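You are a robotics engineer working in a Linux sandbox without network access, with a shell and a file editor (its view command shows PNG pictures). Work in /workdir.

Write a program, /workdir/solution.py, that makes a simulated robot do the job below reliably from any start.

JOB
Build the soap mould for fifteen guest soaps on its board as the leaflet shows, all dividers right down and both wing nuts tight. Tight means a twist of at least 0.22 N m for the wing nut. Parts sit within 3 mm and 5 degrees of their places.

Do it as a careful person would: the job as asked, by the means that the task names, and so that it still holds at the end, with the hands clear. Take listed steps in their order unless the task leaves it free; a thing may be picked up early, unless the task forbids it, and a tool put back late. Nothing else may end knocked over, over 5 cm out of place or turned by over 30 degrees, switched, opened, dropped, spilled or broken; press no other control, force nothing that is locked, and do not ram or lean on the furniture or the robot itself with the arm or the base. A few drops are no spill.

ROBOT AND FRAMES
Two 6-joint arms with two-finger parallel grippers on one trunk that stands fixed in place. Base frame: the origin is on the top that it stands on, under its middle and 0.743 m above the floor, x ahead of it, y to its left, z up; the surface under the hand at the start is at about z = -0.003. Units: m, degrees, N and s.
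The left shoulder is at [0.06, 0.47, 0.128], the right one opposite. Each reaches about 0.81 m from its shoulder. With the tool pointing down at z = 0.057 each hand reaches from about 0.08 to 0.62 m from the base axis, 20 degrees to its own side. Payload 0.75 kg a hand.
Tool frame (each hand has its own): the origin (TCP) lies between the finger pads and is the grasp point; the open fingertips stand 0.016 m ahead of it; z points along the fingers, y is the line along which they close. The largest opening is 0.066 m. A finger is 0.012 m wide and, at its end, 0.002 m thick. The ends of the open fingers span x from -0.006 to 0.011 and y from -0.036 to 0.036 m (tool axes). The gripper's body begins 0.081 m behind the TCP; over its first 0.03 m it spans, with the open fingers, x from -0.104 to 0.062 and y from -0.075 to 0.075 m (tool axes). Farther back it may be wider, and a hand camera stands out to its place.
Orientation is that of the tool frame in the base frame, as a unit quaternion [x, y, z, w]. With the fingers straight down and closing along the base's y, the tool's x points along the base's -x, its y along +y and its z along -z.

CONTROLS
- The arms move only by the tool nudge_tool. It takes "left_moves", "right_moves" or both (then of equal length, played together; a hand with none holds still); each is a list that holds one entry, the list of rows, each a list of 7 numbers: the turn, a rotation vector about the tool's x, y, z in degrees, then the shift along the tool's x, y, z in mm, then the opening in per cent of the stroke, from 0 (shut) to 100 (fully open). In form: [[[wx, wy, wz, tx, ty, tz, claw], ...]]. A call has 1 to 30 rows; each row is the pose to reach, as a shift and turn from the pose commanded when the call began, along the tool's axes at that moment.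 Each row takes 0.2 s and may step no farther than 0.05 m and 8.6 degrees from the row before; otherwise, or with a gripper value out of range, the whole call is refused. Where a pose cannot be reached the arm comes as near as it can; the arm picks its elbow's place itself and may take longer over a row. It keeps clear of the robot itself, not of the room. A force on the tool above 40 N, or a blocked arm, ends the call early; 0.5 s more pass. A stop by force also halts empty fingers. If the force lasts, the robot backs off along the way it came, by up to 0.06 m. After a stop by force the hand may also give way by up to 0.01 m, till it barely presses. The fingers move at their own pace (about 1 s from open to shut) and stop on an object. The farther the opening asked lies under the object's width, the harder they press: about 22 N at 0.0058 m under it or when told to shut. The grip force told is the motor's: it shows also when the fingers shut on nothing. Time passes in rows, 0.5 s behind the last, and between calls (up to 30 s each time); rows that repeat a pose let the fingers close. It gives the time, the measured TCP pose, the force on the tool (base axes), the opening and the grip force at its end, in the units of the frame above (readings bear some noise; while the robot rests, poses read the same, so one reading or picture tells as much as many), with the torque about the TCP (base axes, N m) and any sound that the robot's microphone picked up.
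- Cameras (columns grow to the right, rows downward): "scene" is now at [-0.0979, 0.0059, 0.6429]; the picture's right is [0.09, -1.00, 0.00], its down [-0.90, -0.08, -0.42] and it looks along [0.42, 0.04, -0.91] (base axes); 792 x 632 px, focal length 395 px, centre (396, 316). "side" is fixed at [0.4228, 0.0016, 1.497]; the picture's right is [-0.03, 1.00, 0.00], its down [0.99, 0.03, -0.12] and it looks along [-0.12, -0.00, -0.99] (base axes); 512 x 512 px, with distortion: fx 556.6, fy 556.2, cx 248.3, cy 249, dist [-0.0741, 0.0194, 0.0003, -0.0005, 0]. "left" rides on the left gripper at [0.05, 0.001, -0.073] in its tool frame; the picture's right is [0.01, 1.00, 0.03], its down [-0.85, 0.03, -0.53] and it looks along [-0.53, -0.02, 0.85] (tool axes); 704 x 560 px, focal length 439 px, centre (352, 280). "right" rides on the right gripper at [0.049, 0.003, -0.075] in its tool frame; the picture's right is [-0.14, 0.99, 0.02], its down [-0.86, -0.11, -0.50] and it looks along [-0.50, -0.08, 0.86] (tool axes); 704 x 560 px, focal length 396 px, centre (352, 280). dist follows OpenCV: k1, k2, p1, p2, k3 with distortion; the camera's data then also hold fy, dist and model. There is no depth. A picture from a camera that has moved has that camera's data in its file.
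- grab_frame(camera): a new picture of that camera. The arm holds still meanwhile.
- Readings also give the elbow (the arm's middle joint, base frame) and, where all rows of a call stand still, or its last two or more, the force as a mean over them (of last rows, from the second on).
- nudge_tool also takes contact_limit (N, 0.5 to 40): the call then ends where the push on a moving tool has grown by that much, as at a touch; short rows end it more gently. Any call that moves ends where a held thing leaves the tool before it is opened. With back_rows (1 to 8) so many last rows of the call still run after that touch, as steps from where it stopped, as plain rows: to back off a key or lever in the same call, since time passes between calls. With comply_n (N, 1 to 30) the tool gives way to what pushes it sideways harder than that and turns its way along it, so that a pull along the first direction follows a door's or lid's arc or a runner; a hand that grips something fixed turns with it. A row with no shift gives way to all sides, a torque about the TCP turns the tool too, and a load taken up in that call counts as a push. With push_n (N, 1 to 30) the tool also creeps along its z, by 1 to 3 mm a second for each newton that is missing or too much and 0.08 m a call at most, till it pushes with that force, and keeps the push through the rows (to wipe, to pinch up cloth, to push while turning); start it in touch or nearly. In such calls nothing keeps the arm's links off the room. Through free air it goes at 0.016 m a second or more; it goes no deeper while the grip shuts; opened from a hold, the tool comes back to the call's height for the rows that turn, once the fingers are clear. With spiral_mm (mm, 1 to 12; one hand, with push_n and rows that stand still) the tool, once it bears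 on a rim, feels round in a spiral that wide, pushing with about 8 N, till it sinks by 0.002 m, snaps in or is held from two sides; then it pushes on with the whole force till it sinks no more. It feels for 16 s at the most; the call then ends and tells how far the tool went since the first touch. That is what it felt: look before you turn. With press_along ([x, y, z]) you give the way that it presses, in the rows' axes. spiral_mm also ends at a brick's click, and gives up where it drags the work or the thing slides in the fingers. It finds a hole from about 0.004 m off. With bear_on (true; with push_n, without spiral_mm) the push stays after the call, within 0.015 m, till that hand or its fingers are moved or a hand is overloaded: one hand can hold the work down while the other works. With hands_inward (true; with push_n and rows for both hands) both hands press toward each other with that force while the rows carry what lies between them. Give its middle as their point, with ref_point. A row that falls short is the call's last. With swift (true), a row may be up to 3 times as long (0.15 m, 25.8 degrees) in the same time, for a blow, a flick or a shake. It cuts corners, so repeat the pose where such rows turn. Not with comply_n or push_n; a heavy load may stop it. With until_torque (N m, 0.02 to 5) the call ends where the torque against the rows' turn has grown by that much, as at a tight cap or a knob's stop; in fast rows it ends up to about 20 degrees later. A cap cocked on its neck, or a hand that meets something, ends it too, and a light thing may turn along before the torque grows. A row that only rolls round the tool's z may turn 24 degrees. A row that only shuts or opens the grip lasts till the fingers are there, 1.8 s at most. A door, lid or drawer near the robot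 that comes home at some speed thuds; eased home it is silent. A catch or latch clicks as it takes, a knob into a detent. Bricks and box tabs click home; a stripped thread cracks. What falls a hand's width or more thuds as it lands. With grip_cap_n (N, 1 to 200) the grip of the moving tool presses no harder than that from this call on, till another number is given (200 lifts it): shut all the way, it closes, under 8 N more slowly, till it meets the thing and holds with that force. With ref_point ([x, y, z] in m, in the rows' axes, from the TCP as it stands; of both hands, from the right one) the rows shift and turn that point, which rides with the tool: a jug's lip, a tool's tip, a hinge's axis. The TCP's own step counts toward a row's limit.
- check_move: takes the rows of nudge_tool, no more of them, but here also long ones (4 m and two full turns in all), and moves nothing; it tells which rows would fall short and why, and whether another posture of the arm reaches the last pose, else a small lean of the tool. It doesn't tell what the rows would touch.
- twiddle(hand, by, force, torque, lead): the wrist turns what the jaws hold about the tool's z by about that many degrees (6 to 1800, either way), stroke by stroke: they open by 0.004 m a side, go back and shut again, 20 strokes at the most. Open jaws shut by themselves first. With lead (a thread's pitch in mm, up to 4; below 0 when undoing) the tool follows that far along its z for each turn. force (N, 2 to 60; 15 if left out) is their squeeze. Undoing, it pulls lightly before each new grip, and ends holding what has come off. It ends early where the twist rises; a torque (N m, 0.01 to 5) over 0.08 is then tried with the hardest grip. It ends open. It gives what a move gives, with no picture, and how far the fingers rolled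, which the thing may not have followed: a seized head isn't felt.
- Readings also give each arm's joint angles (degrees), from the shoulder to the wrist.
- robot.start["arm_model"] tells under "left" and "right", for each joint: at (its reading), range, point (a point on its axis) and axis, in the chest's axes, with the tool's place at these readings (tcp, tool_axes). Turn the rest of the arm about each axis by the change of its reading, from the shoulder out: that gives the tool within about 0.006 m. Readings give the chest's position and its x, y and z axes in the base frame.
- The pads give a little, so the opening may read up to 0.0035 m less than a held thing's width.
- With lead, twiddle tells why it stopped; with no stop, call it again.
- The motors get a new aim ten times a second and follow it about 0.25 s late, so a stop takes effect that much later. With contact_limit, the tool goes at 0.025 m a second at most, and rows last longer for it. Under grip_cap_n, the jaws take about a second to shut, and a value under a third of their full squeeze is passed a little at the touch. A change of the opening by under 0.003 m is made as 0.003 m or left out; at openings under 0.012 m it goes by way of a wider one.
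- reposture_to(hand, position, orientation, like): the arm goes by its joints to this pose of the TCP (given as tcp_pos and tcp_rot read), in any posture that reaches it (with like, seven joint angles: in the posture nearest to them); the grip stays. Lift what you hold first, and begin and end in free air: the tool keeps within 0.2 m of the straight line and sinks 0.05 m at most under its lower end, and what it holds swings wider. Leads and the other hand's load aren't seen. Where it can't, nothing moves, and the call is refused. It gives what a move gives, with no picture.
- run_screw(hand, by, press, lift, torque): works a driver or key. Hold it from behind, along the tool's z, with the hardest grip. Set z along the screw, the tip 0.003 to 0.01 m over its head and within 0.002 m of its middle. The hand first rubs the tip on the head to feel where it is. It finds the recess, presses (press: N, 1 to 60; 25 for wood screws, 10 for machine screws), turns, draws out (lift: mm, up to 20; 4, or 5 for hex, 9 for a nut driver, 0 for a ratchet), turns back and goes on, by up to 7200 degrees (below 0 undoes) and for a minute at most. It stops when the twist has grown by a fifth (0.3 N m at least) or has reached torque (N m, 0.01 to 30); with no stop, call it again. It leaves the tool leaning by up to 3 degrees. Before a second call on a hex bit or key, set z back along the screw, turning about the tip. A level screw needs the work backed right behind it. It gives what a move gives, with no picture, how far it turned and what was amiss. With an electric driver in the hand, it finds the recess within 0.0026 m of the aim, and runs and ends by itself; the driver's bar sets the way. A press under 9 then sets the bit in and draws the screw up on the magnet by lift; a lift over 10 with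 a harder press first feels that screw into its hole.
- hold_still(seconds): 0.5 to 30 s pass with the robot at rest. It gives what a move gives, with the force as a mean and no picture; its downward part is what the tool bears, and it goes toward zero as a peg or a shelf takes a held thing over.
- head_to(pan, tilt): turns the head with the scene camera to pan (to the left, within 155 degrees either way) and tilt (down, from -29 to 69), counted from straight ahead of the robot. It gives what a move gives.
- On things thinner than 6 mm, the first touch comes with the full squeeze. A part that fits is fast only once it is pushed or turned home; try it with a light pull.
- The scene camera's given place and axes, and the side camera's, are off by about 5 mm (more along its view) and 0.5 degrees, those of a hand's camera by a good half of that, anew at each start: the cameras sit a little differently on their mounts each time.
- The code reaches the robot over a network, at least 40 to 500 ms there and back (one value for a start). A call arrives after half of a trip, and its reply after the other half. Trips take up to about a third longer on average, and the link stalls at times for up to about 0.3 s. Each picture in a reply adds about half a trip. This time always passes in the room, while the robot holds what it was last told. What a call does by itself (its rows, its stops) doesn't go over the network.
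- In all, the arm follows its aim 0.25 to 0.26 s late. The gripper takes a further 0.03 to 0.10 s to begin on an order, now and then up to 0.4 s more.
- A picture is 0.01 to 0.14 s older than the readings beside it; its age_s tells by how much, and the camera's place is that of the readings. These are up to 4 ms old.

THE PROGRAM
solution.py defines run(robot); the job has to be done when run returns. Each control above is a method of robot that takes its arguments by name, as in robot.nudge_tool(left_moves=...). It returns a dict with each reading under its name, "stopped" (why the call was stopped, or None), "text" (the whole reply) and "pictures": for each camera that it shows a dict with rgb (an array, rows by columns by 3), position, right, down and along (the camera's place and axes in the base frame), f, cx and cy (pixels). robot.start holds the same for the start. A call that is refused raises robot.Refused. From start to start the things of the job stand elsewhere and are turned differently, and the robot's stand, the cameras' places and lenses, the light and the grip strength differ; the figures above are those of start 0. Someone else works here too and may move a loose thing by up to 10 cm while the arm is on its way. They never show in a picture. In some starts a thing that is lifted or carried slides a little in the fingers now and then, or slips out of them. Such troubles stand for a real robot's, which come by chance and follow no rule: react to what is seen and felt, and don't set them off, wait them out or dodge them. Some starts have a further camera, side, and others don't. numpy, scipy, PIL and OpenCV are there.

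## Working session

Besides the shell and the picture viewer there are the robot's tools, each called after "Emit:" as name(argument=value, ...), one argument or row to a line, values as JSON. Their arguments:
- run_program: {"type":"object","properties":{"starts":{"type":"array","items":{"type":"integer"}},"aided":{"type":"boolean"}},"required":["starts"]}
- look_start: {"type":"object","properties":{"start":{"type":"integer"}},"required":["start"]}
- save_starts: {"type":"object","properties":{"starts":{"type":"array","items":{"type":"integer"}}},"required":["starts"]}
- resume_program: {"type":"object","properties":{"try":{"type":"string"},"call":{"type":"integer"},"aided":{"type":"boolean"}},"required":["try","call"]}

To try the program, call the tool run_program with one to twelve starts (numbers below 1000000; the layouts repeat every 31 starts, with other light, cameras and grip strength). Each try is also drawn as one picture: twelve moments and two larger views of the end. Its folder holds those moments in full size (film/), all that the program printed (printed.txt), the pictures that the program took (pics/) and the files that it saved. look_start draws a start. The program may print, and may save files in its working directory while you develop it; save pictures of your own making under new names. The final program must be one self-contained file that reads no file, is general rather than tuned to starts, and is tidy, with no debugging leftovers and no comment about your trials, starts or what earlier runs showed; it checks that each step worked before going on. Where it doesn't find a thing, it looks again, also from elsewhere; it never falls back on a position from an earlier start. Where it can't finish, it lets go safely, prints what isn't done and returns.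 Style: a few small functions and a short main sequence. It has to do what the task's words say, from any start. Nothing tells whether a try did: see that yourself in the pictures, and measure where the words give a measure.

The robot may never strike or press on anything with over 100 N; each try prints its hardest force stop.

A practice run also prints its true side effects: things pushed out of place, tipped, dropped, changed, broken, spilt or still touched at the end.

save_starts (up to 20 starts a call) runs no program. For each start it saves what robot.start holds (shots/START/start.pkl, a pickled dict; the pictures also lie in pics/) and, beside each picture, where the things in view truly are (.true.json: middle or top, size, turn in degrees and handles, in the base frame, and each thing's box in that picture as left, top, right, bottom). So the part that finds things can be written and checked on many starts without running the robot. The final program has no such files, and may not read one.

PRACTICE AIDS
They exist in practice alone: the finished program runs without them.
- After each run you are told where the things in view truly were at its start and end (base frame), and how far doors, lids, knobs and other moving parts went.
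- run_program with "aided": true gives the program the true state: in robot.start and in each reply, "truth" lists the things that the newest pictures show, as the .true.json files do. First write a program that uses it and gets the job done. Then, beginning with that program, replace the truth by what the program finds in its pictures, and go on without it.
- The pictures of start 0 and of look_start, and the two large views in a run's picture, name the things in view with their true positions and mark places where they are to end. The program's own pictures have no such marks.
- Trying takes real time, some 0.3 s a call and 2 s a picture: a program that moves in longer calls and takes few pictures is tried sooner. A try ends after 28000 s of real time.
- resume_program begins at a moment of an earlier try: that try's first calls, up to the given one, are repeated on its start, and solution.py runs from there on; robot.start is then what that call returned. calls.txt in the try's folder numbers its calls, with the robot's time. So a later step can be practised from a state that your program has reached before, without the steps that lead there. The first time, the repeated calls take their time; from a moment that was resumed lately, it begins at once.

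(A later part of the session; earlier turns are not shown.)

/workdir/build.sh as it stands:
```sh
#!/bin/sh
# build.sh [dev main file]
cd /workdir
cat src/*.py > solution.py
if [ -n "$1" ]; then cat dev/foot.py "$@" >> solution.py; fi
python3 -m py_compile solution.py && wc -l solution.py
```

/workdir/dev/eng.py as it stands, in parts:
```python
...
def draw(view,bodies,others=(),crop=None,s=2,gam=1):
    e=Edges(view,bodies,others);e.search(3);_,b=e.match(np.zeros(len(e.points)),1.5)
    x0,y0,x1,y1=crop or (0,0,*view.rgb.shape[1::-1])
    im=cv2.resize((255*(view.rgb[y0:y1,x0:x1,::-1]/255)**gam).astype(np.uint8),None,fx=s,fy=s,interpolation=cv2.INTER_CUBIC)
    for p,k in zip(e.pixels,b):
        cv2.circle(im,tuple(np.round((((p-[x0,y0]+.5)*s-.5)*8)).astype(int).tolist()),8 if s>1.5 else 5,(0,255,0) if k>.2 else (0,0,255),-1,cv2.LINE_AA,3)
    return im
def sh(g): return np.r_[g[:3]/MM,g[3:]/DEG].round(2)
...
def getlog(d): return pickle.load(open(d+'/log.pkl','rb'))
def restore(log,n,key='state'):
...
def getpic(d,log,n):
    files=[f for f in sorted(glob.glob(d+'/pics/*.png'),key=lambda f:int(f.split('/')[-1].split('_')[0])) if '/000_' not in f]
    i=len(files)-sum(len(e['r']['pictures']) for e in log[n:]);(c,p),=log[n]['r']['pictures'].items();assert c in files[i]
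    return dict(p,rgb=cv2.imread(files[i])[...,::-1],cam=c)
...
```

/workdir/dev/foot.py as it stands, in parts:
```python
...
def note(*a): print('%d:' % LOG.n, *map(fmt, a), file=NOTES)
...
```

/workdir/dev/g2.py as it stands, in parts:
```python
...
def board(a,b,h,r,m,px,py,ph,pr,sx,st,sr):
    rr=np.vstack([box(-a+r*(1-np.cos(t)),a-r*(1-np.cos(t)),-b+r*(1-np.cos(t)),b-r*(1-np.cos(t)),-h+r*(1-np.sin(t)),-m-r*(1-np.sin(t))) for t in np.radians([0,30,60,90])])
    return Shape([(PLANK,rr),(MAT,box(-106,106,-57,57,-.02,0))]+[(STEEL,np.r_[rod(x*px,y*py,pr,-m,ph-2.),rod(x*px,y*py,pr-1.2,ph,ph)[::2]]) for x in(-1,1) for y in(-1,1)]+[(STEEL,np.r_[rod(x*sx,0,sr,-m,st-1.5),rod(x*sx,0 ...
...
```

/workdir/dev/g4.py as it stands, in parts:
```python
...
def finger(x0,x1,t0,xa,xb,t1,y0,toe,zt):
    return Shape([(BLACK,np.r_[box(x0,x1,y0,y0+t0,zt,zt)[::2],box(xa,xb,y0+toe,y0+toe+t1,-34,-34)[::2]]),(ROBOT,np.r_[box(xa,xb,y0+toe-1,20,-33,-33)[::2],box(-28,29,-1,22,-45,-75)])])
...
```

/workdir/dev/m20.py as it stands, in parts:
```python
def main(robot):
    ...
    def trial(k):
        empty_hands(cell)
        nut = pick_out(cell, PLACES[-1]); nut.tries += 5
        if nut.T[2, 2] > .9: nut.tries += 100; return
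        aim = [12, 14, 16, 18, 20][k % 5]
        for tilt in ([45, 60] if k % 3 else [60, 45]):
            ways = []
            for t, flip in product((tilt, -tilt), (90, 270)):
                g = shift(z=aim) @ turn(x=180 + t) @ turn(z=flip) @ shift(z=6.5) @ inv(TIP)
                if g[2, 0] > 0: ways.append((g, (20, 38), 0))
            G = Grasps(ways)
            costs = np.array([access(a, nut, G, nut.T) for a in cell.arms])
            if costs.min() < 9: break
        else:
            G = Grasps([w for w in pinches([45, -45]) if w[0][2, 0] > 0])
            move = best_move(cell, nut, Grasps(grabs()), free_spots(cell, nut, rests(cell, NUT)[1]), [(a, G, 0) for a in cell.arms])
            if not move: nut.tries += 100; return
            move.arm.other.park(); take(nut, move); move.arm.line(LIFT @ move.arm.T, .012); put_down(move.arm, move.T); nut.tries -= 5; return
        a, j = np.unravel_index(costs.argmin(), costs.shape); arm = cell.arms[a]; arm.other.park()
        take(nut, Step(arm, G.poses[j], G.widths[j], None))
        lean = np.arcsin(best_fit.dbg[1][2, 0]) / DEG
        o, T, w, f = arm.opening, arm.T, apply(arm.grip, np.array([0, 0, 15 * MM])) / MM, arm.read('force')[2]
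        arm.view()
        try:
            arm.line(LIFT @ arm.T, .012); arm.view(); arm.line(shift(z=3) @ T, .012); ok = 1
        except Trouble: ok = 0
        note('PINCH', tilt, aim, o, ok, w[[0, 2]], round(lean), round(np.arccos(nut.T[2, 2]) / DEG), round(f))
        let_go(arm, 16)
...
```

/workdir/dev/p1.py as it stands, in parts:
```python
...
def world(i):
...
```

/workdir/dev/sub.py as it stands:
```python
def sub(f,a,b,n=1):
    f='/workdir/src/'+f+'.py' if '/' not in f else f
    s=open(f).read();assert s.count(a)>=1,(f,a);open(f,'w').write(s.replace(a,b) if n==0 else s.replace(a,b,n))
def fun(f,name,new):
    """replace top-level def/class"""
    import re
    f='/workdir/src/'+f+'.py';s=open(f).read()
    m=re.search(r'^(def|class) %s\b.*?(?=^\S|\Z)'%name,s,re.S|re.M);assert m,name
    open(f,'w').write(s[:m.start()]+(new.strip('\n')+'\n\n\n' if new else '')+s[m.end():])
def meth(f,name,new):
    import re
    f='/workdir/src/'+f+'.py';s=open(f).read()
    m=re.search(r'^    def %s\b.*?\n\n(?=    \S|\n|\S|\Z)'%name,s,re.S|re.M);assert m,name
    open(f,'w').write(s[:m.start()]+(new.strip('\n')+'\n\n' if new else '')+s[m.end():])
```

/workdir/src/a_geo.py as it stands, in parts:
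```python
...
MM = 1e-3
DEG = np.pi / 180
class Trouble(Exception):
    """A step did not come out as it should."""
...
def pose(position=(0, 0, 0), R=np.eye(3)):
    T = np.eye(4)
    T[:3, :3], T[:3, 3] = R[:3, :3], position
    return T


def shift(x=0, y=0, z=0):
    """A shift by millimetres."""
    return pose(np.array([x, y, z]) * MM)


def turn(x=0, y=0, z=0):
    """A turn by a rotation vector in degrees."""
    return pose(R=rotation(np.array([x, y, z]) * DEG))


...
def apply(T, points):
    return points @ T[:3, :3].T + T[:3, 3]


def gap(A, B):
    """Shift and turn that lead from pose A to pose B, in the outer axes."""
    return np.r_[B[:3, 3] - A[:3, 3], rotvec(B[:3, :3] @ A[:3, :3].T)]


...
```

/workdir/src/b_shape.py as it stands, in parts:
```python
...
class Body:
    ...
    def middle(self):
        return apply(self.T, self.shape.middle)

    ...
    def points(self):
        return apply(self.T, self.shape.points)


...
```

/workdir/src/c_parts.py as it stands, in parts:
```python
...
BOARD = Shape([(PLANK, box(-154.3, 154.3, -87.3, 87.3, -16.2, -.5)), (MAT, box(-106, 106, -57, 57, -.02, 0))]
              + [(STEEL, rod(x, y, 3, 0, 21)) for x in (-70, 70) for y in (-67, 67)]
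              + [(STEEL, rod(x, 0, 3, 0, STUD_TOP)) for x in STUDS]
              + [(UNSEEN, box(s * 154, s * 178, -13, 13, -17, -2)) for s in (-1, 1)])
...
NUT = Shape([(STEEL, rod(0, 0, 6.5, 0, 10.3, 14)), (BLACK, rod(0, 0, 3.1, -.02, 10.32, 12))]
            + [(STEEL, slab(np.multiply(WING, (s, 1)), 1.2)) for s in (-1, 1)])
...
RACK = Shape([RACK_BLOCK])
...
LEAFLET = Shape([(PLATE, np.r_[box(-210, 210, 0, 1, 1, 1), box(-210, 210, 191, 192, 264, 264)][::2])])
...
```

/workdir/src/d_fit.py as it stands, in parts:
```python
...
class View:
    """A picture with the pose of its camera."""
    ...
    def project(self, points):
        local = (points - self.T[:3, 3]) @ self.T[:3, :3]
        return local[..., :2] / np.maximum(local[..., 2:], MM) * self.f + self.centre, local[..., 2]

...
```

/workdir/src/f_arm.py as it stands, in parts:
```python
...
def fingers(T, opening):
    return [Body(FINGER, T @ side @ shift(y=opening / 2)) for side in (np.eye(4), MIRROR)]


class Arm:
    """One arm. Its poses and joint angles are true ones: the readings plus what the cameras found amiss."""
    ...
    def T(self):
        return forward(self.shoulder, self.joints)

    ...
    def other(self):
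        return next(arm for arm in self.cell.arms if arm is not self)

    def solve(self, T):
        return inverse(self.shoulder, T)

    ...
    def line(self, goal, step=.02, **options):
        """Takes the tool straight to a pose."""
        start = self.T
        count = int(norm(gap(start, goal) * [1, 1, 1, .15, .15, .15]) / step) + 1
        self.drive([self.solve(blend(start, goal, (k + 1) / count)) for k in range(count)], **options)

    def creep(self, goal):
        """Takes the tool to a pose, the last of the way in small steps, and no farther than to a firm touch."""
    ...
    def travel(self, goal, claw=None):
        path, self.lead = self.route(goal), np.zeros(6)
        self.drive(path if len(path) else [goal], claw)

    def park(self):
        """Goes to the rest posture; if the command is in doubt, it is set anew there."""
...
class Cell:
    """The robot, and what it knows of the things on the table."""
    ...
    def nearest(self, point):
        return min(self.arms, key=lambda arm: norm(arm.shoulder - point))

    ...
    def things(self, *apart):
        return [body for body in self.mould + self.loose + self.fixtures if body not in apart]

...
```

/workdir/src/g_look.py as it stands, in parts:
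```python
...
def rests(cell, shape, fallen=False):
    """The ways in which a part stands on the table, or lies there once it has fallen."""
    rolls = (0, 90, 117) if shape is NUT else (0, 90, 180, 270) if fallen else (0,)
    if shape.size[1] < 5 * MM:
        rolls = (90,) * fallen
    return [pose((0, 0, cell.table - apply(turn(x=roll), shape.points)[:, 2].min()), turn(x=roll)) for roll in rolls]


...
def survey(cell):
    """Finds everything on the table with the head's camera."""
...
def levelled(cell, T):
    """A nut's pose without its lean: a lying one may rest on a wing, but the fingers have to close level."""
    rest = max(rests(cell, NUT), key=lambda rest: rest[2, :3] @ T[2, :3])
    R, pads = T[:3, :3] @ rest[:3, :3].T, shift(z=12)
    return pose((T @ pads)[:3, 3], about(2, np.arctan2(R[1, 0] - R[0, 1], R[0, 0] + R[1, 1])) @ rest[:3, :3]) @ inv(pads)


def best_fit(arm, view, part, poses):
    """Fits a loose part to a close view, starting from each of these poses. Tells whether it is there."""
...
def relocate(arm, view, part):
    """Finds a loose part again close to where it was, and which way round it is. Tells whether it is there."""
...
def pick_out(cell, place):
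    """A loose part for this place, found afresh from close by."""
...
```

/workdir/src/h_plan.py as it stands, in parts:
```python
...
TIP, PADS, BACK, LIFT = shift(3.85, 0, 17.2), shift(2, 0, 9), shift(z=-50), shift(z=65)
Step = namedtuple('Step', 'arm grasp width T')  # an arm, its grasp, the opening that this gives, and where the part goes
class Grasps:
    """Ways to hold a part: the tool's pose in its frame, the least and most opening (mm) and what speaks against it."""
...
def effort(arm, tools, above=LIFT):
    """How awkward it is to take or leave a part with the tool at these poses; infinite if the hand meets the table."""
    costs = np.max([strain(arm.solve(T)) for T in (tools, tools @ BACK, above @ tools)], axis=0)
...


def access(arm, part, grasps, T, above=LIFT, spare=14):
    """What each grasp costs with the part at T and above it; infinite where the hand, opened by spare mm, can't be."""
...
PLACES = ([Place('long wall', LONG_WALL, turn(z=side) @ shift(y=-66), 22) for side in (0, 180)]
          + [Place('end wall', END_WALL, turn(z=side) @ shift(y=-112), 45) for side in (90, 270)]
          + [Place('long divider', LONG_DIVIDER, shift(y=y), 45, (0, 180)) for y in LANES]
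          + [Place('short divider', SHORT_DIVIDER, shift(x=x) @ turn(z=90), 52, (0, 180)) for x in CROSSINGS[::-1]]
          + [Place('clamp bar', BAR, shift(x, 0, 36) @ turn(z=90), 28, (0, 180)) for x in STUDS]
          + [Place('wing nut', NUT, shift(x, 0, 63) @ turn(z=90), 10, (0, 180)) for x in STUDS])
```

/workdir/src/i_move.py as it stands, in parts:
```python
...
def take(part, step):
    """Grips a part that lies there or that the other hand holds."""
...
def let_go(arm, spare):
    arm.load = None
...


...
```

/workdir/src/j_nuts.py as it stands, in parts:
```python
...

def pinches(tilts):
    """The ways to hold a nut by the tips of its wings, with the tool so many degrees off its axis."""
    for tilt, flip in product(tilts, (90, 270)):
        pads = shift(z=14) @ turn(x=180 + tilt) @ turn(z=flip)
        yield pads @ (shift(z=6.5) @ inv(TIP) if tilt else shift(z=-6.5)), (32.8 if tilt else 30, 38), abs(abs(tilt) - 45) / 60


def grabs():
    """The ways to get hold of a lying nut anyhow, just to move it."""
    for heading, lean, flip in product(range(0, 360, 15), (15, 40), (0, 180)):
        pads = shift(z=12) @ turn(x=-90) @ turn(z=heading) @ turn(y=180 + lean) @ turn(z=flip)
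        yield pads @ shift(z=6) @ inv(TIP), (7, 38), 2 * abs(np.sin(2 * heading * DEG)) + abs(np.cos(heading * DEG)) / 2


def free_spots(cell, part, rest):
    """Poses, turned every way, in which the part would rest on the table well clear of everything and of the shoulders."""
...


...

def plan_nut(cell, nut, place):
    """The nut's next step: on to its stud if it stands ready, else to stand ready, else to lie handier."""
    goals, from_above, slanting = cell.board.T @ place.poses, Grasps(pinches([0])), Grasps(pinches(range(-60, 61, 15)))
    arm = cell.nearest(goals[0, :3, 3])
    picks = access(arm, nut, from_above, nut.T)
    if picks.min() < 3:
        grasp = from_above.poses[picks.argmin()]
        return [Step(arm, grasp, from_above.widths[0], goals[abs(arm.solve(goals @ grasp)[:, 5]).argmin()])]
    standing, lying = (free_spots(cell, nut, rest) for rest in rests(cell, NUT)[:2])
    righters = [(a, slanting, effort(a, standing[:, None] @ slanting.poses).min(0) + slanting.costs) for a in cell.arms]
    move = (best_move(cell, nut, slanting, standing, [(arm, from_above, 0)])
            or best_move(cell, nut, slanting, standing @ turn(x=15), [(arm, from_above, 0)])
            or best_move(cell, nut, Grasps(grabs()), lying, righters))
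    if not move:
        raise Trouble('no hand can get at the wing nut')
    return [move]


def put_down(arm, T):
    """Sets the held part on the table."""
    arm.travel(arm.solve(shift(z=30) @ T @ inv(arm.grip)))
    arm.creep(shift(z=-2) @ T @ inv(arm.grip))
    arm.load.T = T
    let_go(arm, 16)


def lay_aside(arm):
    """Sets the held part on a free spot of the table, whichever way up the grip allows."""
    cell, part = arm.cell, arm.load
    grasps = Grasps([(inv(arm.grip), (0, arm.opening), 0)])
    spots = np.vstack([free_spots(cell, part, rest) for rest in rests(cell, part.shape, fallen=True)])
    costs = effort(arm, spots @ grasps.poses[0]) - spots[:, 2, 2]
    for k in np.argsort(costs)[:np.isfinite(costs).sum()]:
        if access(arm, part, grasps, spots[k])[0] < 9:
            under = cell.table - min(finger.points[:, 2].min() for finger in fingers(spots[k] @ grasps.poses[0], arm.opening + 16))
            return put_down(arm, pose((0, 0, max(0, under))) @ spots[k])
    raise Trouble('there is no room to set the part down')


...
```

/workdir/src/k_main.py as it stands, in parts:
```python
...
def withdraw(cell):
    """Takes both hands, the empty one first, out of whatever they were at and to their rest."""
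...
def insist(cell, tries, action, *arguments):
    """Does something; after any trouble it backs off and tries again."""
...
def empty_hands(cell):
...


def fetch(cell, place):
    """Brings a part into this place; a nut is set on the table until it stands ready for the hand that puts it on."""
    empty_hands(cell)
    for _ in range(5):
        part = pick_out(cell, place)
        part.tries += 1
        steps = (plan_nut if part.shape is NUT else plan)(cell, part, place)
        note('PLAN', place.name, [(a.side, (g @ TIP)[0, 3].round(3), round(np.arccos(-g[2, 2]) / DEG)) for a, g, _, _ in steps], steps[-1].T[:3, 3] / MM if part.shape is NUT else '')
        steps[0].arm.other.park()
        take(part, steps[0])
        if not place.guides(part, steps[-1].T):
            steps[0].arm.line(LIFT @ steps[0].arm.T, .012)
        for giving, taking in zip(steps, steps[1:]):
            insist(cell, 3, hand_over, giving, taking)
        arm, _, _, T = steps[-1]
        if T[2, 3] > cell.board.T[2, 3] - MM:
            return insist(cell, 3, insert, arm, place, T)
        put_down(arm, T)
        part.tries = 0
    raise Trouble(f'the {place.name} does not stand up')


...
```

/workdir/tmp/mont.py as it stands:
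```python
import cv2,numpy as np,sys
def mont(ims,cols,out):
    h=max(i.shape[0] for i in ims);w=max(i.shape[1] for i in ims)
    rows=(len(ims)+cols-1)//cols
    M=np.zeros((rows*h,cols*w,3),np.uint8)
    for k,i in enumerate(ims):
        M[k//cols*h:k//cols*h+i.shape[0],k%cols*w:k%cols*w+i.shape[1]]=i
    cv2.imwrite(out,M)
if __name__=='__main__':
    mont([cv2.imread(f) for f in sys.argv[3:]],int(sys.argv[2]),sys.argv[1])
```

View /workdir/tmp/m.png

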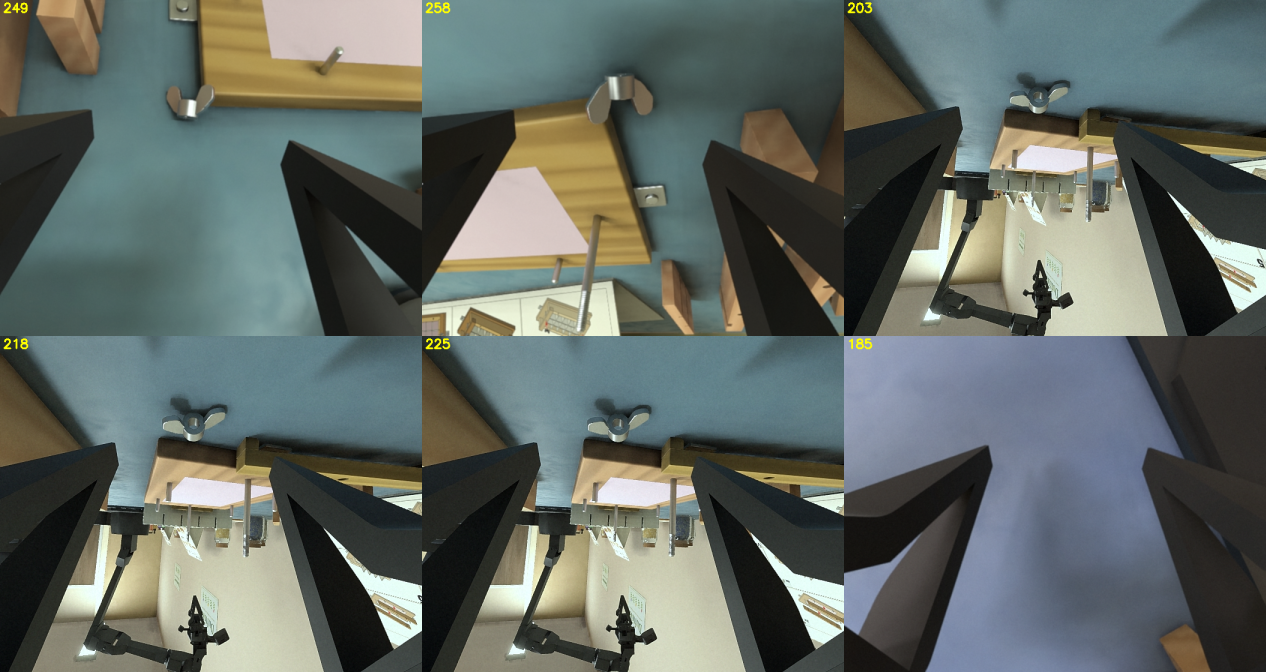

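```bash
cd /workdir/dev && cat ../src/d_fit.py && cat > nf.py <<'E'
from eng import *
ims=[]
for a in sys.argv[1:]:
    if '_' in a: d=glob.glob('/workdir/runs/%03d_start%s'%(int(a.split('_')[0]),a.split('_')[1]))[0];log=getlog(d);continue
    m=int(a);c=restore(log,m);p=getpic(d,log,m);arm=c.arms[p['cam']=='right'];v=View(p,arm.T@arm.mount)
    nut=min((b for b in c.loose if b.shape is NUT),key=lambda b:norm(b.middle-arm.T[:3,3]));T0=nut.T
    relocate(arm,v,nut);s,T=best_fit.dbg;print(m,round(s,2),sh(gap(T0,T)),T[2,:3])
    x,y=v.project(T[None,:3,3])[0][0].astype(int)
    ims.append(draw(v,[Body(NUT,T)],c.things(nut),crop=(x-70,y-60,x+70,y+80),s=2.5))
mont(ims,len(ims),'/workdir/tmp/m.png')
E
python3 nf.py 33_34 249 258 33_37 218
```

```text
# ---------------------------------------------------------------- fitting models to pictures

def sample(image, pixels):
    """The picture's values at an array of pixel positions."""
    flat = pixels.reshape(-1, 2).astype(np.float32)
    padded = np.resize(flat, (len(flat) // 1000 + 1, 1000, 2))
    values = cv2.remap(image, padded, None, cv2.INTER_LINEAR, borderMode=cv2.BORDER_REPLICATE)
    return values.reshape(-1, *image.shape[2:])[:len(flat)].reshape(pixels.shape[:-1] + image.shape[2:])


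def tones(rgb):
    """Log brightness, red over blue, green over both."""
    return np.log(rgb + 8.) @ np.float32([[1 / 3, 1, -.5], [1 / 3, 0, 1], [1 / 3, -1, -.5]])


def camera_pose(picture):
    axes = np.c_[picture['right'], picture['down'], picture['along']]
    return pose(picture['position'], Rotation.from_matrix(axes).as_matrix())


class View:
    """A picture with the pose of its camera."""

    def __init__(self, picture, T):
        self.T, self.f = T, picture['f']
        self.centre = np.array([picture['cx'], picture['cy']]) - .5
        self.rgb = cv2.GaussianBlur(np.asarray(picture['rgb'], np.float32), (0, 0), .7)

    def project(self, points):
        local = (points - self.T[:3, 3]) @ self.T[:3, :3]
        return local[..., :2] / np.maximum(local[..., 2:], MM) * self.f + self.centre, local[..., 2]

    def pixel(self, point):
        """The width of a pixel at this point."""
        return max(.05, self.project(point)[1]) / self.f

    def rays(self, pixels):
        return np.c_[(pixels - self.centre) / self.f, np.ones(len(pixels))] @ self.T[:3, :3].T

    def shows(self, pixels):
        return ((pixels > 3) & (pixels < 2 * self.centre - 3)).all(-1)


class Edges:
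    """The points of the bodies' edges that a view should show, with the contrast to expect."""

    def __init__(self, view, bodies, others):
        owner = np.concatenate([np.full(len(b.shape.points), k) for k, b in enumerate(bodies)])
        points = np.vstack([apply(b.T, b.shape.points) for b in bodies])
        ways = np.vstack([b.shape.ways @ b.T[:3, :3].T for b in bodies])
        pixels, far = view.project(points)
        along = view.project(points + ways * 1e-5)[0] - pixels
        seen = view.shows(pixels) & (far > .02) & (norm(along, axis=1) * far / view.f > .25e-5)
        owner, points, pixels, far, along = (a[seen] for a in (owner, points, pixels, far, unit(along)))
        across = along @ [[0, 1], [-1, 0]]
        probes = pixels + np.array([-2.2, -.03, .03, 2.2])[:, None, None] * across
        depth, colour, normal = (a.reshape(4, len(points), *a.shape[1:])
                                 for a in trace(view, [*bodies, *others], probes.reshape(-1, 2)))
        colour[..., 0] -= .38 * (1 - np.clip(normal[..., 2], 0, 1))
        alike = (abs(np.diff(np.nan_to_num(colour[..., 1], nan=5), axis=0)) < .01) \
            & ((normal[1:] * normal[:-1]).sum(2) > .75) & ~(abs(np.diff(colour[..., 0], axis=0)) > .3)
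        keep = (abs(depth[1:3].min(0) - far) < .6 * MM) & ~(colour[..., 0] < -5).any(0) \
            & (~alike[1] | (abs(depth[1] - depth[2]) > 5 * MM))
        self.view = view
        self.owner, self.points, self.pixels, self.far = owner[keep], points[keep], pixels[keep], far[keep]
        self.across, self.along, self.contrast = across[keep], along[keep], (colour[2] - colour[1])[keep]
        self.plain = (abs(np.nan_to_num(self.contrast, nan=1)) > [.35, .25, .1]).any(1)
        self.worth = np.where(alike[0] & alike[2], 1, .2)[keep] * np.where(self.plain, 1, .3)

    def search(self, reach):
        """Finds the picture's edges of fitting contrast within reach pixels of each point."""
        steps = np.arange(-reach - 1.5, reach + 1.6, .5)
        line = self.pixels[:, None] + steps[:, None] * self.across[:, None]
        rgb = sum(sample(self.view.rgb, line + k * self.along[:, None]) for k in (-1.2, 0, 1.2)) / 3
        slope = norm(rgb[:, 2:] - rgb[:, :-2], axis=2)
        change = tones(rgb[:, 4:]) - tones(rgb[:, :-4])
        want = np.nan_to_num(self.contrast)[:, None]
        coloured = abs(want[..., 1]) > .4
        right = np.where(coloured, change[..., 1] * np.sign(want[..., 1]) > .15 * abs(change[..., 0]),
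                         (abs(want[..., 0]) < .4) | (change[..., 0] * want[..., 0] > 0))
        before, here, after = slope[:, :-2], slope[:, 1:-1], slope[:, 2:]
        size = norm(change * [1, .7, 1], axis=2) ** 2
        self.strength = size / (size + .1 ** 2) * (right & (here > before) & (here >= after))
        self.offset = steps[2:-2] + .25 * np.clip((before - after) / np.minimum(before - 2 * here + after, -1e-6), -1, 1)

    def match(self, moved, width):
        """The edge nearest to each moved point, and how far it is believed."""
        belief = self.strength / (1 + ((self.offset - moved[:, None]) / width) ** 2) ** 2
        rows, best = np.arange(len(belief)), belief.argmax(1)
        return self.offset[rows, best], belief[rows, best]

    def slopes(self, bodies, groups):
        """How many pixels each point moves across its edge when a group moves by its spread."""
        view = self.view
        lean = -((self.pixels - view.centre) * self.across).sum(1) / view.f
        push = np.c_[self.across, lean] @ view.T[:3, :3].T * (view.f / self.far)[:, None]
        columns = []
        for group in groups:
            sign = np.array([b in group.members for b in bodies], float)[self.owner] - (view in group.members)
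            R, lever = group.T[:3, :3], self.points - group.T[:3, 3]
            columns.append(np.c_[push @ R, np.cross(lever, push) @ R] * sign[:, None] * group.spread)
        return np.hstack(columns)


class Group:
    """Bodies and views that a fit may move as one, about the frame T."""

    def __init__(self, members, T, spread):
        self.members, self.T, self.spread = members, T, spread

    def move(self, step):
        change = self.T @ motion(step * self.spread) @ inv(self.T)
        for member in (self, *self.members):
            member.T = change @ member.T


def fit(views, bodies, groups, others=(), reaches=(8, 3)):
    """Moves the groups until the bodies' edges lie on the pictures' edges; others only hide things.

    Gives for each body the share of its plain edge points that found an edge, and their number.
    """
    total = np.zeros(6 * len(groups))
    for reach in reaches:
        sets = [Edges(view, bodies, others) for view in views]
        slopes = [edges.slopes(bodies, groups) for edges in sets]
        J, worth = np.vstack(slopes), np.concatenate([edges.worth for edges in sets])
        for edges in sets:
            edges.search(reach)
        step = np.zeros_like(total)
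        for width in np.geomspace(reach, max(.7, reach / 8), 10):
            found, belief = np.hstack([edges.match(s @ step, width) for edges, s in zip(sets, slopes)])
            weighted = J.T * (belief * worth / max(.7, width / 2) ** 2)
            step = np.linalg.solve(weighted @ J + np.eye(len(step)), weighted @ found - total)
        total += step
        for group, part in zip(groups, step.reshape(-1, 6)):
            group.move(part)
    belief = np.concatenate([edges.match(s @ step, 1.5)[1] for edges, s in zip(sets, slopes)])
    owner = np.concatenate([edges.owner for edges in sets])
    count = np.bincount(owner, worth, len(bodies))
    return np.bincount(owner, worth * (belief > .2), len(bodies)) / np.maximum(count, 1), count


249 0.58 [-14.15   7.68   6.15  66.92  64.79  46.29] [-0.33  0.94  0.  ]
258 0.55 [  3.75  -0.4   -3.73 -18.93   2.84   3.78] [-0.33  0.94  0.  ]
218 0.57 [  4.11  -9.28  -1.27  16.32 -11.74 106.72] [-0.3   0.95 -0.  ]
```

View /workdir/tmp/m.png

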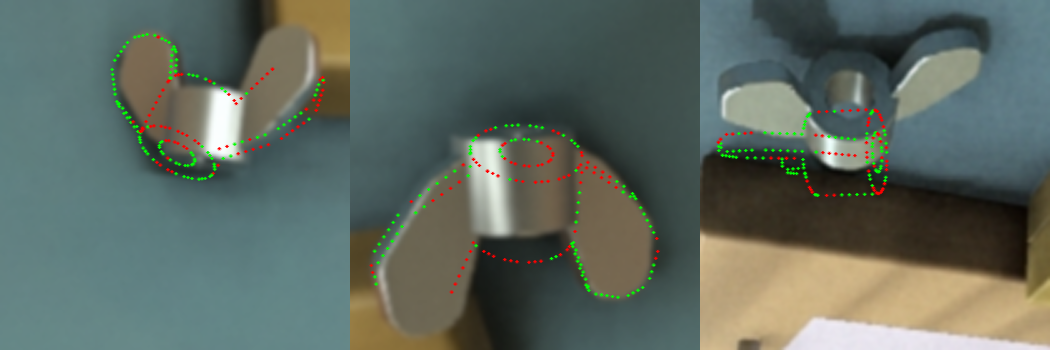

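```bash
cd /workdir/dev && cat cl.py; python3 - <<'E'
from eng import *
for r,a,b in (('033_start32',86,108),('033_start37',70,91)):
    log=getlog('/workdir/runs/'+r)
    for n in range(a,b):
        e=log[n]
        if e['name']=='nudge_tool': print(n,len(e['kw'].get('left_moves',[[]])[0]),e['r']['left_tcp_pos'],e['r']['left_opening'],e['r']['left_force'],(e['r']['stopped'] or '')[:60])
E
```

```text
"""cl.py run n0 n1: least modelled clearance per call"""
from eng import *
a=sys.argv[1];d=glob.glob('/workdir/runs/%03d_start%s'%(int(a.split('_')[0]),a.split('_')[1]))[0];log=getlog(d)
for n in range(int(sys.argv[2]),int(sys.argv[3])+1):
    if 'drive' not in log[n]: continue
    D=log[n]['drive'];m=max(k for k in range(n) if 'after' in log[k] or 'state' in log[k])
    c=restore(log,m,'after' if 'after' in log[m] else 'state');arm=c.arms[D['side']=='right'];c.reading=log[n]['r']
    r=min((clearance([b],[o]),name_of(b),name_of(o),k) for k,q in enumerate(D['path']) for b in arm.bodies(q+arm.offsets) for o in c.things() if o.shape is not NUT)
    if r[0]<.029: print(n,D['side'],round(r[0]/MM),*r[1:],len(D['path']),(D['path'][r[3]]/DEG).round())
86 4 [0.1044, 0.1656, 0.0073] 0.0346 [0.0, 1.6, 1.2] 
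87 9 [0.1019, 0.1659, 0.0707] 0.0346 [-0.4, -1.4, -9.8] 
88 12 [0.1105, 0.1627, 0.0453] 0.0346 [-4.1, 9.2, 2.2] 
89 10 [0.1095, 0.1629, 0.0175] 0.0346 [1.0, -2.5, 5.6] 
90 4 [0.1108, 0.1619, 0.0154] 0.0346 [-2.7, 8.4, 2.9] 
91 4 [0.1093, 0.1628, 0.0141] 0.0346 [0.3, -3.3, 5.8] 
92 4 [0.1108, 0.1618, 0.0129] 0.0346 [-2.6, 11.9, 2.5] 
93 4 [0.111, 0.1618, 0.013] 0.0506 [-0.9, -1.0, -1.8] 
94 8 [0.1241, 0.1638, 0.0604] 0.0506 [-0.9, 0.0, -8.8] 
95 30 [0.0822, 0.1714, 0.0894] 0.0656 [-0.1, -10.9, -3.1] 
96 1 [0.0822, 0.1711, 0.0897] 0.0656 [-1.4, -14.0, -0.6] 
98 12 [0.0751, 0.1676, 0.0401] 0.0656 [-0.1, -2.7, 4.1] 
100 6 [0.0905, 0.1648, 0.0263] 0.0515 [3.6, 11.4, 4.2] 
101 9 [0.1047, 0.166, 0.0118] 0.0515 [-1.9, -1.5, 5.3] 
102 3 [0.1056, 0.1666, 0.0103] 0.0515 [-1.9, -4.8, 6.4] 
103 3 [0.1056, 0.1665, 0.0103] 0.0515 [-7.5, -2.3, 11.5] 
104 3 [0.1056, 0.1665, 0.0103] 0.0515 [-13.0, -2.8, 15.6] 
105 4 [0.1055, 0.1665, 0.0103] 0.0515 [2.8, 4.1, -0.4] 
106 4 [0.105, 0.1666, 0.0116] 0.0 [0.0, -0.2, 0.2] stopped in row 1 (left hand): the held thing left the tool; 
107 4 [0.105, 0.1667, 0.0116] 0.0099 [1.6, 6.1, 0.3] 
70 4 [0.3042, 0.4057, 0.0095] 0.0345 [1.0, -2.2, 12.9] 
71 9 [0.3036, 0.4044, 0.0743] 0.0345 [-1.0, -0.8, -9.2] 
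72 21 [0.4015, 0.3964, 0.0406] 0.0345 [-11.3, 4.7, 0.7] 
73 10 [0.4016, 0.3965, 0.0134] 0.0345 [2.3, -0.5, 7.1] 
74 3 [0.4015, 0.3969, 0.0118] 0.0345 [3.5, -0.2, 6.3] 
75 3 [0.4008, 0.3971, 0.0093] 0.0345 [4.6, -0.6, 5.7] 
76 4 [0.4028, 0.3966, 0.009] 0.0345 [-12.6, 5.6, 3.5] 
77 4 [0.4043, 0.3961, 0.009] 0.05 [-4.2, 2.5, 4.2] 
78 8 [0.402, 0.3829, 0.0565] 0.0505 [-0.2, 2.4, -8.6] 
79 17 [0.3682, 0.4039, 0.0941] 0.0655 [12.5, -3.9, 0.4] 
81 30 [0.4124, 0.4497, 0.0633] 0.0655 [-8.6, -3.6, 1.7] 
82 3 [0.4089, 0.4485, 0.0474] 0.0655 [-9.2, -3.1, 1.6] 
84 4 [0.4108, 0.4379, 0.0325] 0.0515 [1.2, 1.7, 4.3] 
85 8 [0.4103, 0.4222, 0.0159] 0.0515 [0.8, 2.2, 5.3] 
86 4 [0.4123, 0.4206, 0.0158] 0.0515 [-3.2, 0.4, -4.4] 
87 4 [0.4108, 0.4179, 0.0136] 0.0515 [2.6, 2.5, 4.9] 
88 4 [0.4126, 0.4169, 0.0137] 0.0515 [-9.2, -0.8, 4.6] 
89 4 [0.4168, 0.417, 0.0157] 0.0 [-0.3, -0.1, -0.8] stopped in row 4 (left hand): the held thing left the tool; 
90 4 [0.4168, 0.417, 0.0157] 0.01 [0.4, -0.1, 0.2] 
```

```bash
cd /workdir/dev && ls *.py | tr '\n' ' '; grep -l plan_nut *.py; python3 - <<'E'
from sub import *
fun('j_nuts','pinches','''
def pinches(tilts):
    """The ways to hold a nut by the tips of its wings, with the tool so many degrees off its axis."""
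    for tilt, flip in product(tilts, (90, 270)):
        pads = shift(z=14) @ turn(x=180 + tilt) @ turn(z=flip)
        yield pads @ (shift(-2.5, 0, -11) if tilt else shift(z=-6.5)), (30, 38), abs(tilt) / 60
''')
fun('j_nuts','grabs','''
def grabs():
    """The ways to get hold of a lying nut anyhow, just to move it: along its axis, by its wings or askew."""
    for heading, lean, flip in product(range(0, 360, 15), (15, 40), (0, 180)):
        pads = shift(z=12) @ turn(x=-90) @ turn(z=heading) @ turn(y=180 + lean) @ turn(z=flip)
        cost = 2 * abs(np.sin(2 * heading * DEG)) + (lean - 20) / 20 * (1 + 2 * abs(np.sin(heading * DEG))) + 1
        yield pads @ shift(z=6) @ inv(TIP), (7, 38), cost
''')
fun('j_nuts','best_move','''
def best_move(cell, part, grasps, spots, takers, lean=0):
    """The easiest step that takes a part to one of these spots, to be let go there at a lean; None if there is none.

    One of the takers, each an arm with its grasps and a further cost, has to get at the part there.
    """
    least, move, leaning = np.inf, None, spots @ turn(x=lean)
    far = 2 * norm(spots[:, :3, 3] - part.middle, axis=1)
    onward = np.min([effort(taker, spots[:, None] @ ways.poses).min(1) + cost for taker, ways, cost in takers], axis=0)
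    for arm in cell.arms:
        grazing = 1 + (part.T @ grasps.poses @ arm.mount)[:, 2, 2]
        picks = access(arm, part, grasps, part.T) + grasps.costs + 4 * grazing ** 2
        rough = (effort(arm, leaning[:, None] @ grasps.poses[picks < np.inf]) + picks[picks < np.inf]).min(1, initial=np.inf) + onward + far
        for k in np.argsort(rough)[:150]:
            if rough[k] + .3 < least:
                totals = picks + access(arm, part, grasps, leaning[k]) + far[k]
                totals += min(access(taker, part, ways, spots[k]).min() + cost for taker, ways, cost in takers)
                if totals.min() < least:
                    least, move = totals.min(), Step(arm, grasps.poses[totals.argmin()], grasps.widths[totals.argmin()], leaning[k])
    best_move.dbg = least
    return move
''')
fun('j_nuts','plan_nut','''
def plan_nut(cell, nut, place):
    """The nut's next step: on to its stud if it stands ready, else to stand ready, else to lie handier.

    A lying nut is taken steeply and set down leaning, so that it drops on to its base.
    """
    goals, from_above, sideways = cell.board.T @ place.poses, Grasps(pinches([0])), Grasps(pinches([-75, -90]))
    arm = cell.nearest(goals[0, :3, 3])
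    picks = access(arm, nut, from_above, nut.T)
    if picks.min() < 3:
        grasp = from_above.poses[picks.argmin()]
        return [Step(arm, grasp, from_above.widths[0], goals[abs(arm.solve(goals @ grasp)[:, 5]).argmin()])]
    standing, lying = (free_spots(cell, nut, rest) for rest in rests(cell, NUT)[:2])
    takers = [(arm, from_above, 0), (arm.other, from_above, 4)]
    move = (best_move(cell, nut, Grasps(pinches(range(-45, 46, 15))), standing, takers[:1]) if nut.T[2, 2] > .9 else
            best_move(cell, nut, sideways, standing, takers, 15)
            or best_move(cell, nut, sideways, standing, takers, 30)
            or best_move(cell, nut, Grasps(grabs()), lying, [(taker, sideways, 0) for taker in cell.arms]))
    if not move:
        raise Trouble('no hand can get at the wing nut')
    return [move]
''')
fun('j_nuts','put_down','''
def put_down(arm, T):
    """Sets the held part on the table, or drops it from as low as the fingers allow."""
    part, tool = arm.load, T @ inv(arm.grip)
    lowest = min(body.points[:, 2].min() for body in [Body(part.shape, T), *fingers(tool, arm.opening + 16)])
    tool = pose((0, 0, arm.cell.table - MM - lowest)) @ tool
    arm.travel(arm.solve(shift(z=30) @ tool))
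    arm.creep(tool)
    let_go(arm, 16)
''')
sub('j_nuts','''            under = cell.table - min(finger.points[:, 2].min() for finger in fingers(spots[k] @ grasps.poses[0], arm.opening + 16))
            return put_down(arm, pose((0, 0, max(0, under))) @ spots[k])
''','''            return put_down(arm, spots[k])
''')
E
```

```text
an1.py an2.py an3.py an4.py an5.py an6.py an7.py cl.py eng.py f1.py f2.py f3.py f4.py foot.py g1.py g2.py g3.py g4.py g5.py g6.py gr.py h1.py h2.py k1.py k2.py lag.py lib0.py lib1.py m0.py m1.py m2.py m20.py m3.py m4.py m5.py m6.py m7.py m8.py m9.py n1.py n2.py nf.py np.py p1.py r1.py res.py state.py sub.py t.py tr.py v.py vis1.py z.py m5.py
```

```bash
cd /workdir/dev && sed -i 's/shift(-2.5, 0, -11)/shift(-2.5, 0, -10)/' ../src/j_nuts.py && cat > p2.py <<'E'
from p1 import *
def job(i):
    c=world(i);L=[];t0=time.time()
    for j,p in enumerate(PLACES):
        g=c.board.T@p.poses[0]
        part=min([b for b in c.loose if b.shape is p.shape],key=lambda b:norm(b.middle-g[:3,3]),default=None)
        if not part: L.append('?');continue
        if p.shape is NUT:
            part.T=levelled(c,part.T);part.T[2,3]+=c.table-part.points[:,2].min();s=''
            for k in range(5):
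                try: (a,G,w,T),=plan_nut(c,part,p)
                except Trouble: s+='NONE';break
                if T[2,3]>c.board.T[2,3]: break
                s+='%s%d%s(%.0f)'%(a.side[0].upper(),round(np.arctan2(G[2,0],-G[2,2])/DEG),'' if T[2,2]>.8 else 'g',best_move.dbg)
                part.T=levelled(c,T);part.T[2,3]+=c.table-part.points[:,2].min()
            L.append(s)
        c.loose.remove(part);part.T=g;c.mould.append(part)
    return '%d: '%i+' '.join(L)+' t%d'%(time.time()-t0)
if __name__=='__main__':
    print(' | '.join(Pool(2).imap(job,[int(a) for a in sys.argv[1:]] or range(31))))
E
time python3 p2.py
```

```text
0: L-75(2) L-75(2) t3 | 1: L-75(2) L-75(2) t4 | 2: L105g(1)L-75(2) L-75(2) t6 | 3: L-75(4)  t3 | 4: L-75(2) L75(3) t3 | 5: L105g(1)L-75(2) L-75(2) t12 | 6: L-75(2) L-90(3) t3 | 7: L78g(1)L-75(2) L-75(2) t6 | 8: NONE L-90(2) t4 | 9: L15g(1)L-75(2) L-75(2) t7 | 10: L-75(2) L-75(2) t4 | 11: L-75(2) L-75(2) t4 | 12: L-75(2) L40g(3)L-75(2) t6 | 13: L-75(2) L-75(2) t4 | 14: L-75(2) L-75(3) t4 | 15: L-75(2) L-75(2) t4 | 16: L-75(3) L-75(2) t5 | 17: L-75(2) L-75(2) t4 | 18: L-75(2) L-75(2) t4 | 19: L-75(2) L-75(2) t4 | 20: L-75(2) L75(3) t4 | 21: L105g(1)L-75(2) L130g(5)L105g(1)L105g(1)L105g(1)L105g(1) t24 | 22: L-75(2) L-90(3) t4 | 23: L75(3) L-75(2) t4 | 24: L105g(1)L-75(2) L-75(2) t6 | 25: L-75(2) L-75(2) t4 | 26: L-75(2) L-75(2) t3 | 27: L-75(3) L-75(2) t5 | 28: L0(1) L-75(2) t3 | 29: L-75(2) L-75(2) t4 | 30: L-75(2) L-75(2) t4
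real	1m26.941s
user	2m50.976s
sys	0m0.163s
```

```bash
cd /workdir/dev && sed -i 's/for k in np.argsort(rough)\[:150\]:/for k in np.argsort(rough):/' ../src/j_nuts.py && python3 p2.py 21 8; python3 - <<'E'
from p1 import *
c=world(8)
for b in c.loose+c.mould:
    if b.shape in (NUT,BOARD): print(b.middle/MM,b.T[:3,2])
L=[]
for i in range(31):
    c=world(i)
    for b in c.loose:
        if b.shape is NUT: L.append((round(norm((b.middle-c.arms[0].shoulder)[:2])/MM),i,*(b.middle[:2]/MM).round()))
print(sorted(L)[:8])
c=world(21);print(c.board.T[:3,3],[ (b.middle,b.T[:2,0]) for b in c.fixtures if b.shape in(LEAFLET,RACK)])
E
```

```text
21: L105g(1)L-75(2) L130g(5)L105g(1)L105g(1)L105g(1)L105g(1) t24 | 8: NONE L-90(2) t4
[ 98. 346.   0.] [-0.77  0.64  0.  ]
[250. 406.   0.] [-0.67  0.74  0.  ]
[298.08  56.82  38.5 ] [0. 0. 1.]
[(130, 8, np.float64(98.0), np.float64(346.0)), (132, 12, np.float64(69.0), np.float64(338.0)), (133, 21, np.float64(63.0), np.float64(337.0)), (138, 0, np.float64(111.0), np.float64(342.0)), (139, 2, np.float64(196.0), np.float64(500.0)), (143, 19, np.float64(184.0), np.float64(398.0)), (147, 2, np.float64(181.0), np.float64(554.0)), (160, 3, np.float64(163.0), np.float64(347.0))]
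[0.27 0.03 0.01] [(array([0.6 , 0.09, 0.13]), array([ 0.14, -0.99])), (array([ 0.34, -0.28,  0.  ]), array([-0.99, -0.1 ]))]
```

```bash
cd /workdir && sed -i 's/pinches(\[-75, -90\])/pinches([-75])/' src/j_nuts.py && cat > dev/m20.py <<'E'
def main(robot):
    cell = Cell(robot); withdraw(cell); survey(cell)
    for arm in cell.arms: insist(cell, 3, calibrate, arm)
    def trial(k):
        empty_hands(cell)
        nut = pick_out(cell, PLACES[-1]); up = round(np.arccos(nut.T[2, 2]) / DEG)
        side = Grasps(pinches([-75])); L = cell.arms[0]
        standing, lying = (free_spots(cell, nut, rest) for rest in rests(cell, NUT)[:2])
        cell.setbacks = 2
        if nut.T[2, 2] > .9: move = best_move(cell, nut, Grasps(pinches([-45, 45, -60, 60])), np.vstack([lying, lying @ turn(z=180)]), [(L, side, 0)])
        elif k % 6 == 4: move = best_move(cell, nut, side, standing, [(L, Grasps(pinches([0])), 0)], 30) or plan_nut(cell, nut, PLACES[-1])[0]
        else: move, = plan_nut(cell, nut, PLACES[-1])
        arm = move.arm; arm.other.park(); take(nut, move); G = move.grasp
        note('PINCH', up, round(np.arcsin(best_fit.dbg[1][2, 0]) / DEG), round(np.arctan2(G[2, 0], -G[2, 2]) / DEG), arm.opening, (apply(arm.grip, np.array([0, 0, 14 * MM])) / MM)[[0, 2]], '>', round(np.arccos(move.T[2, 2]) / DEG))
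        arm.line(LIFT @ arm.T, .012); put_down(arm, move.T)
    for k in range(24):
        insist(cell, 4, trial, k); cell.setbacks = 0
E
./build.sh dev/m20.py
```

```text
1711 solution.py
```

Emit:
run_program(
  starts=[34,35],
  aided=true,
)

```text
start 34: the program ran to its end; ended at 206 s after 50 calls; force stops 0; side effects: none; picture: runs/034_start34/film.png
truly, at the start (base frame, m): long wall middle [0.307, 0.252, 0.016], turned 9.0 degrees; end wall middle [0.134, -0.065, 0.016], turned -68.0 degrees; long wall middle [0.225, 0.29, 0.016], turned 12.0 degrees; end wall middle [0.413, 0.208, 0.016], turned -164.0 degrees; long divider middle [0.327, -0.21, 0.024], turned 9.0 degrees; long divider middle [0.333, -0.246, 0.024], turned 9.0 degrees; short divider middle [0.338, -0.281, 0.024], turned 9.0 degrees; short divider middle [0.344, -0.317, 0.024], turned 9.0 degrees; short divider middle [0.35, -0.352, 0.024], turned 9.0 degrees; short divider middle [0.355, -0.388, 0.024], turned 9.0 degrees; clamp bar middle [0.38, 0.385, 0.004], turned 115.0 degrees; clamp bar middle [0.322, 0.464, 0.004], turned -45.0 degrees; wing nut middle [0.163, 0.347, 0.004], turned -104.0 degrees; wing nut middle [0.041, 0.267, 0.001], turned -173.0 degrees; leaflet middle [0.574, -0.029, 0.126], turned -68.0 degrees
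truly, at the end (base frame, m): long wall middle [0.307, 0.252, 0.016], turned 9.0 degrees; end wall middle [0.134, -0.065, 0.016], turned -68.0 degrees; long wall middle [0.225, 0.29, 0.016], turned 12.0 degrees; end wall middle [0.413, 0.208, 0.016], turned -164.0 degrees; long divider middle [0.327, -0.21, 0.024], turned 9.0 degrees; long divider middle [0.333, -0.246, 0.024], turned 9.0 degrees; short divider middle [0.338, -0.281, 0.024], turned 9.0 degrees; short divider middle [0.344, -0.317, 0.024], turned 9.0 degrees; short divider middle [0.35, -0.352, 0.024], turned 9.0 degrees; short divider middle [0.355, -0.388, 0.024], turned 9.0 degrees; clamp bar middle [0.38, 0.385, 0.004], turned 115.0 degrees; clamp bar middle [0.322, 0.464, 0.004], turned -45.0 degrees; wing nut middle [0.163, 0.347, 0.004], turned -104.0 degrees; wing nut middle [0.041, 0.267, 0.001], turned -173.0 degrees
AttributeError: 'NoneType' object has no attribute 'arm'

start 35: the program ran to its end; ended at 253 s after 71 calls; force stops 0; side effects: none; picture: runs/034_start35/film.png
truly, at the start (base frame, m): long wall middle [0.085, 0.29, 0.019], turned 14.0 degrees; end wall middle [0.514, -0.142, 0.019], turned 92.0 degrees; long wall middle [0.129, 0.102, 0.019], turned -174.0 degrees; end wall middle [0.458, -0.192, 0.019], turned -54.0 degrees; long divider middle [0.351, -0.291, 0.026], turned 6.0 degrees; long divider middle [0.355, -0.327, 0.026], turned 6.0 degrees; short divider middle [0.359, -0.362, 0.026], turned 6.0 degrees; short divider middle [0.362, -0.398, 0.026], turned 6.0 degrees; short divider middle [0.369, -0.433, 0.026], turned 6.0 degrees; short divider middle [0.342, -0.471, 0.026], turned 6.0 degrees; clamp bar middle [0.362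, 0.218, 0.007], turned -83.0 degrees; clamp bar middle [0.351, 0.407, 0.007], turned -100.0 degrees; wing nut middle [0.242, 0.232, 0.003], turned 27.0 degrees; wing nut middle [0.231, 0.385, 0.003], turned 60.0 degrees; leaflet middle [0.629, 0.045, 0.129], turned -86.0 degrees
truly, at the end (base frame, m): long wall middle [0.085, 0.29, 0.019], turned 14.0 degrees; end wall middle [0.514, -0.142, 0.019], turned 92.0 degrees; long wall middle [0.129, 0.102, 0.019], turned -174.0 degrees; end wall middle [0.458, -0.192, 0.019], turned -54.0 degrees; long divider middle [0.351, -0.291, 0.026], turned 6.0 degrees; long divider middle [0.355, -0.327, 0.026], turned 6.0 degrees; short divider middle [0.359, -0.362, 0.026], turned 6.0 degrees; short divider middle [0.362, -0.398, 0.026], turned 6.0 degrees; short divider middle [0.369, -0.433, 0.026], turned 6.0 degrees; short divider middle [0.342, -0.471, 0.026], turned 6.0 degrees; clamp bar middle [0.362, 0.218, 0.007], turned -83.0 degrees; clamp bar middle [0.351, 0.407, 0.007], turned -100.0 degrees; wing nut middle [0.298, 0.285, 0.006], turned -30.0 degrees; wing nut middle [0.231, 0.385, 0.003], turned 60.0 degrees; leaflet middle [0.629, 0.045, 0.129], turned -86.0 degrees
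AttributeError: 'NoneType' object has no attribute 'arm'
```

```bash
cd /workdir && for d in runs/034*; do echo $d; grep -E "^[0-9]+:" $d/notes.txt | cut -c1-70 | sed 's/PINCH //' | tr '\n' ';'; done
```

```text
runs/034_start34
50: e "solution.py", line 1680, in run;50: wall 160 cpu 36 clock 205.8;runs/034_start35
60: 90 -1 -75 34.6 [1.7 12.7] > 30;71: e "solution.py", line 1680, in run;71: wall 199 cpu 46 clock 252.9;
```

```bash
cd /workdir && sed -i 's/standing, takers, 15)/standing, takers, 20)/' src/j_nuts.py && ./build.sh dev/m20.py && cd dev && python3 - <<'E'
from eng import *
Arm.allowed=lambda s,j: True
for r in ('034_start34','034_start35'):
    log=getlog('/workdir/runs/'+r);c=restore(log,len(log)-1,'end');L=c.arms[0]
    for nut in c.loose:
        if nut.shape is NUT and nut.T[2,2]>.9:
            G=Grasps(pinches([-45,45,-55,55]));print(nut.middle,access(L,nut,G,nut.T))
            lying=free_spots(c,nut,rests(c,NUT)[1]);side = Grasps(pinches([-75]))
            print(bool(best_move(c,nut,G,np.vstack([lying, lying @ turn(z=180)]),[(L,side,0)])))
E
```

```text
1711 solution.py
[0.16 0.34 0.01] [inf inf inf inf inf inf inf inf]
False
[0.28 0.28 0.02] [ inf 0.17 0.14  inf  inf 0.32  inf  inf]
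True
```

```bash
cd /workdir && sed -i 's/-60, 60\]/-55, 55]/; s/^        arm = move.arm;/        if not move: nut.tries += 100; return\n        arm = move.arm;/' dev/m20.py && ./build.sh dev/m20.py
```

```text
1712 solution.py
```

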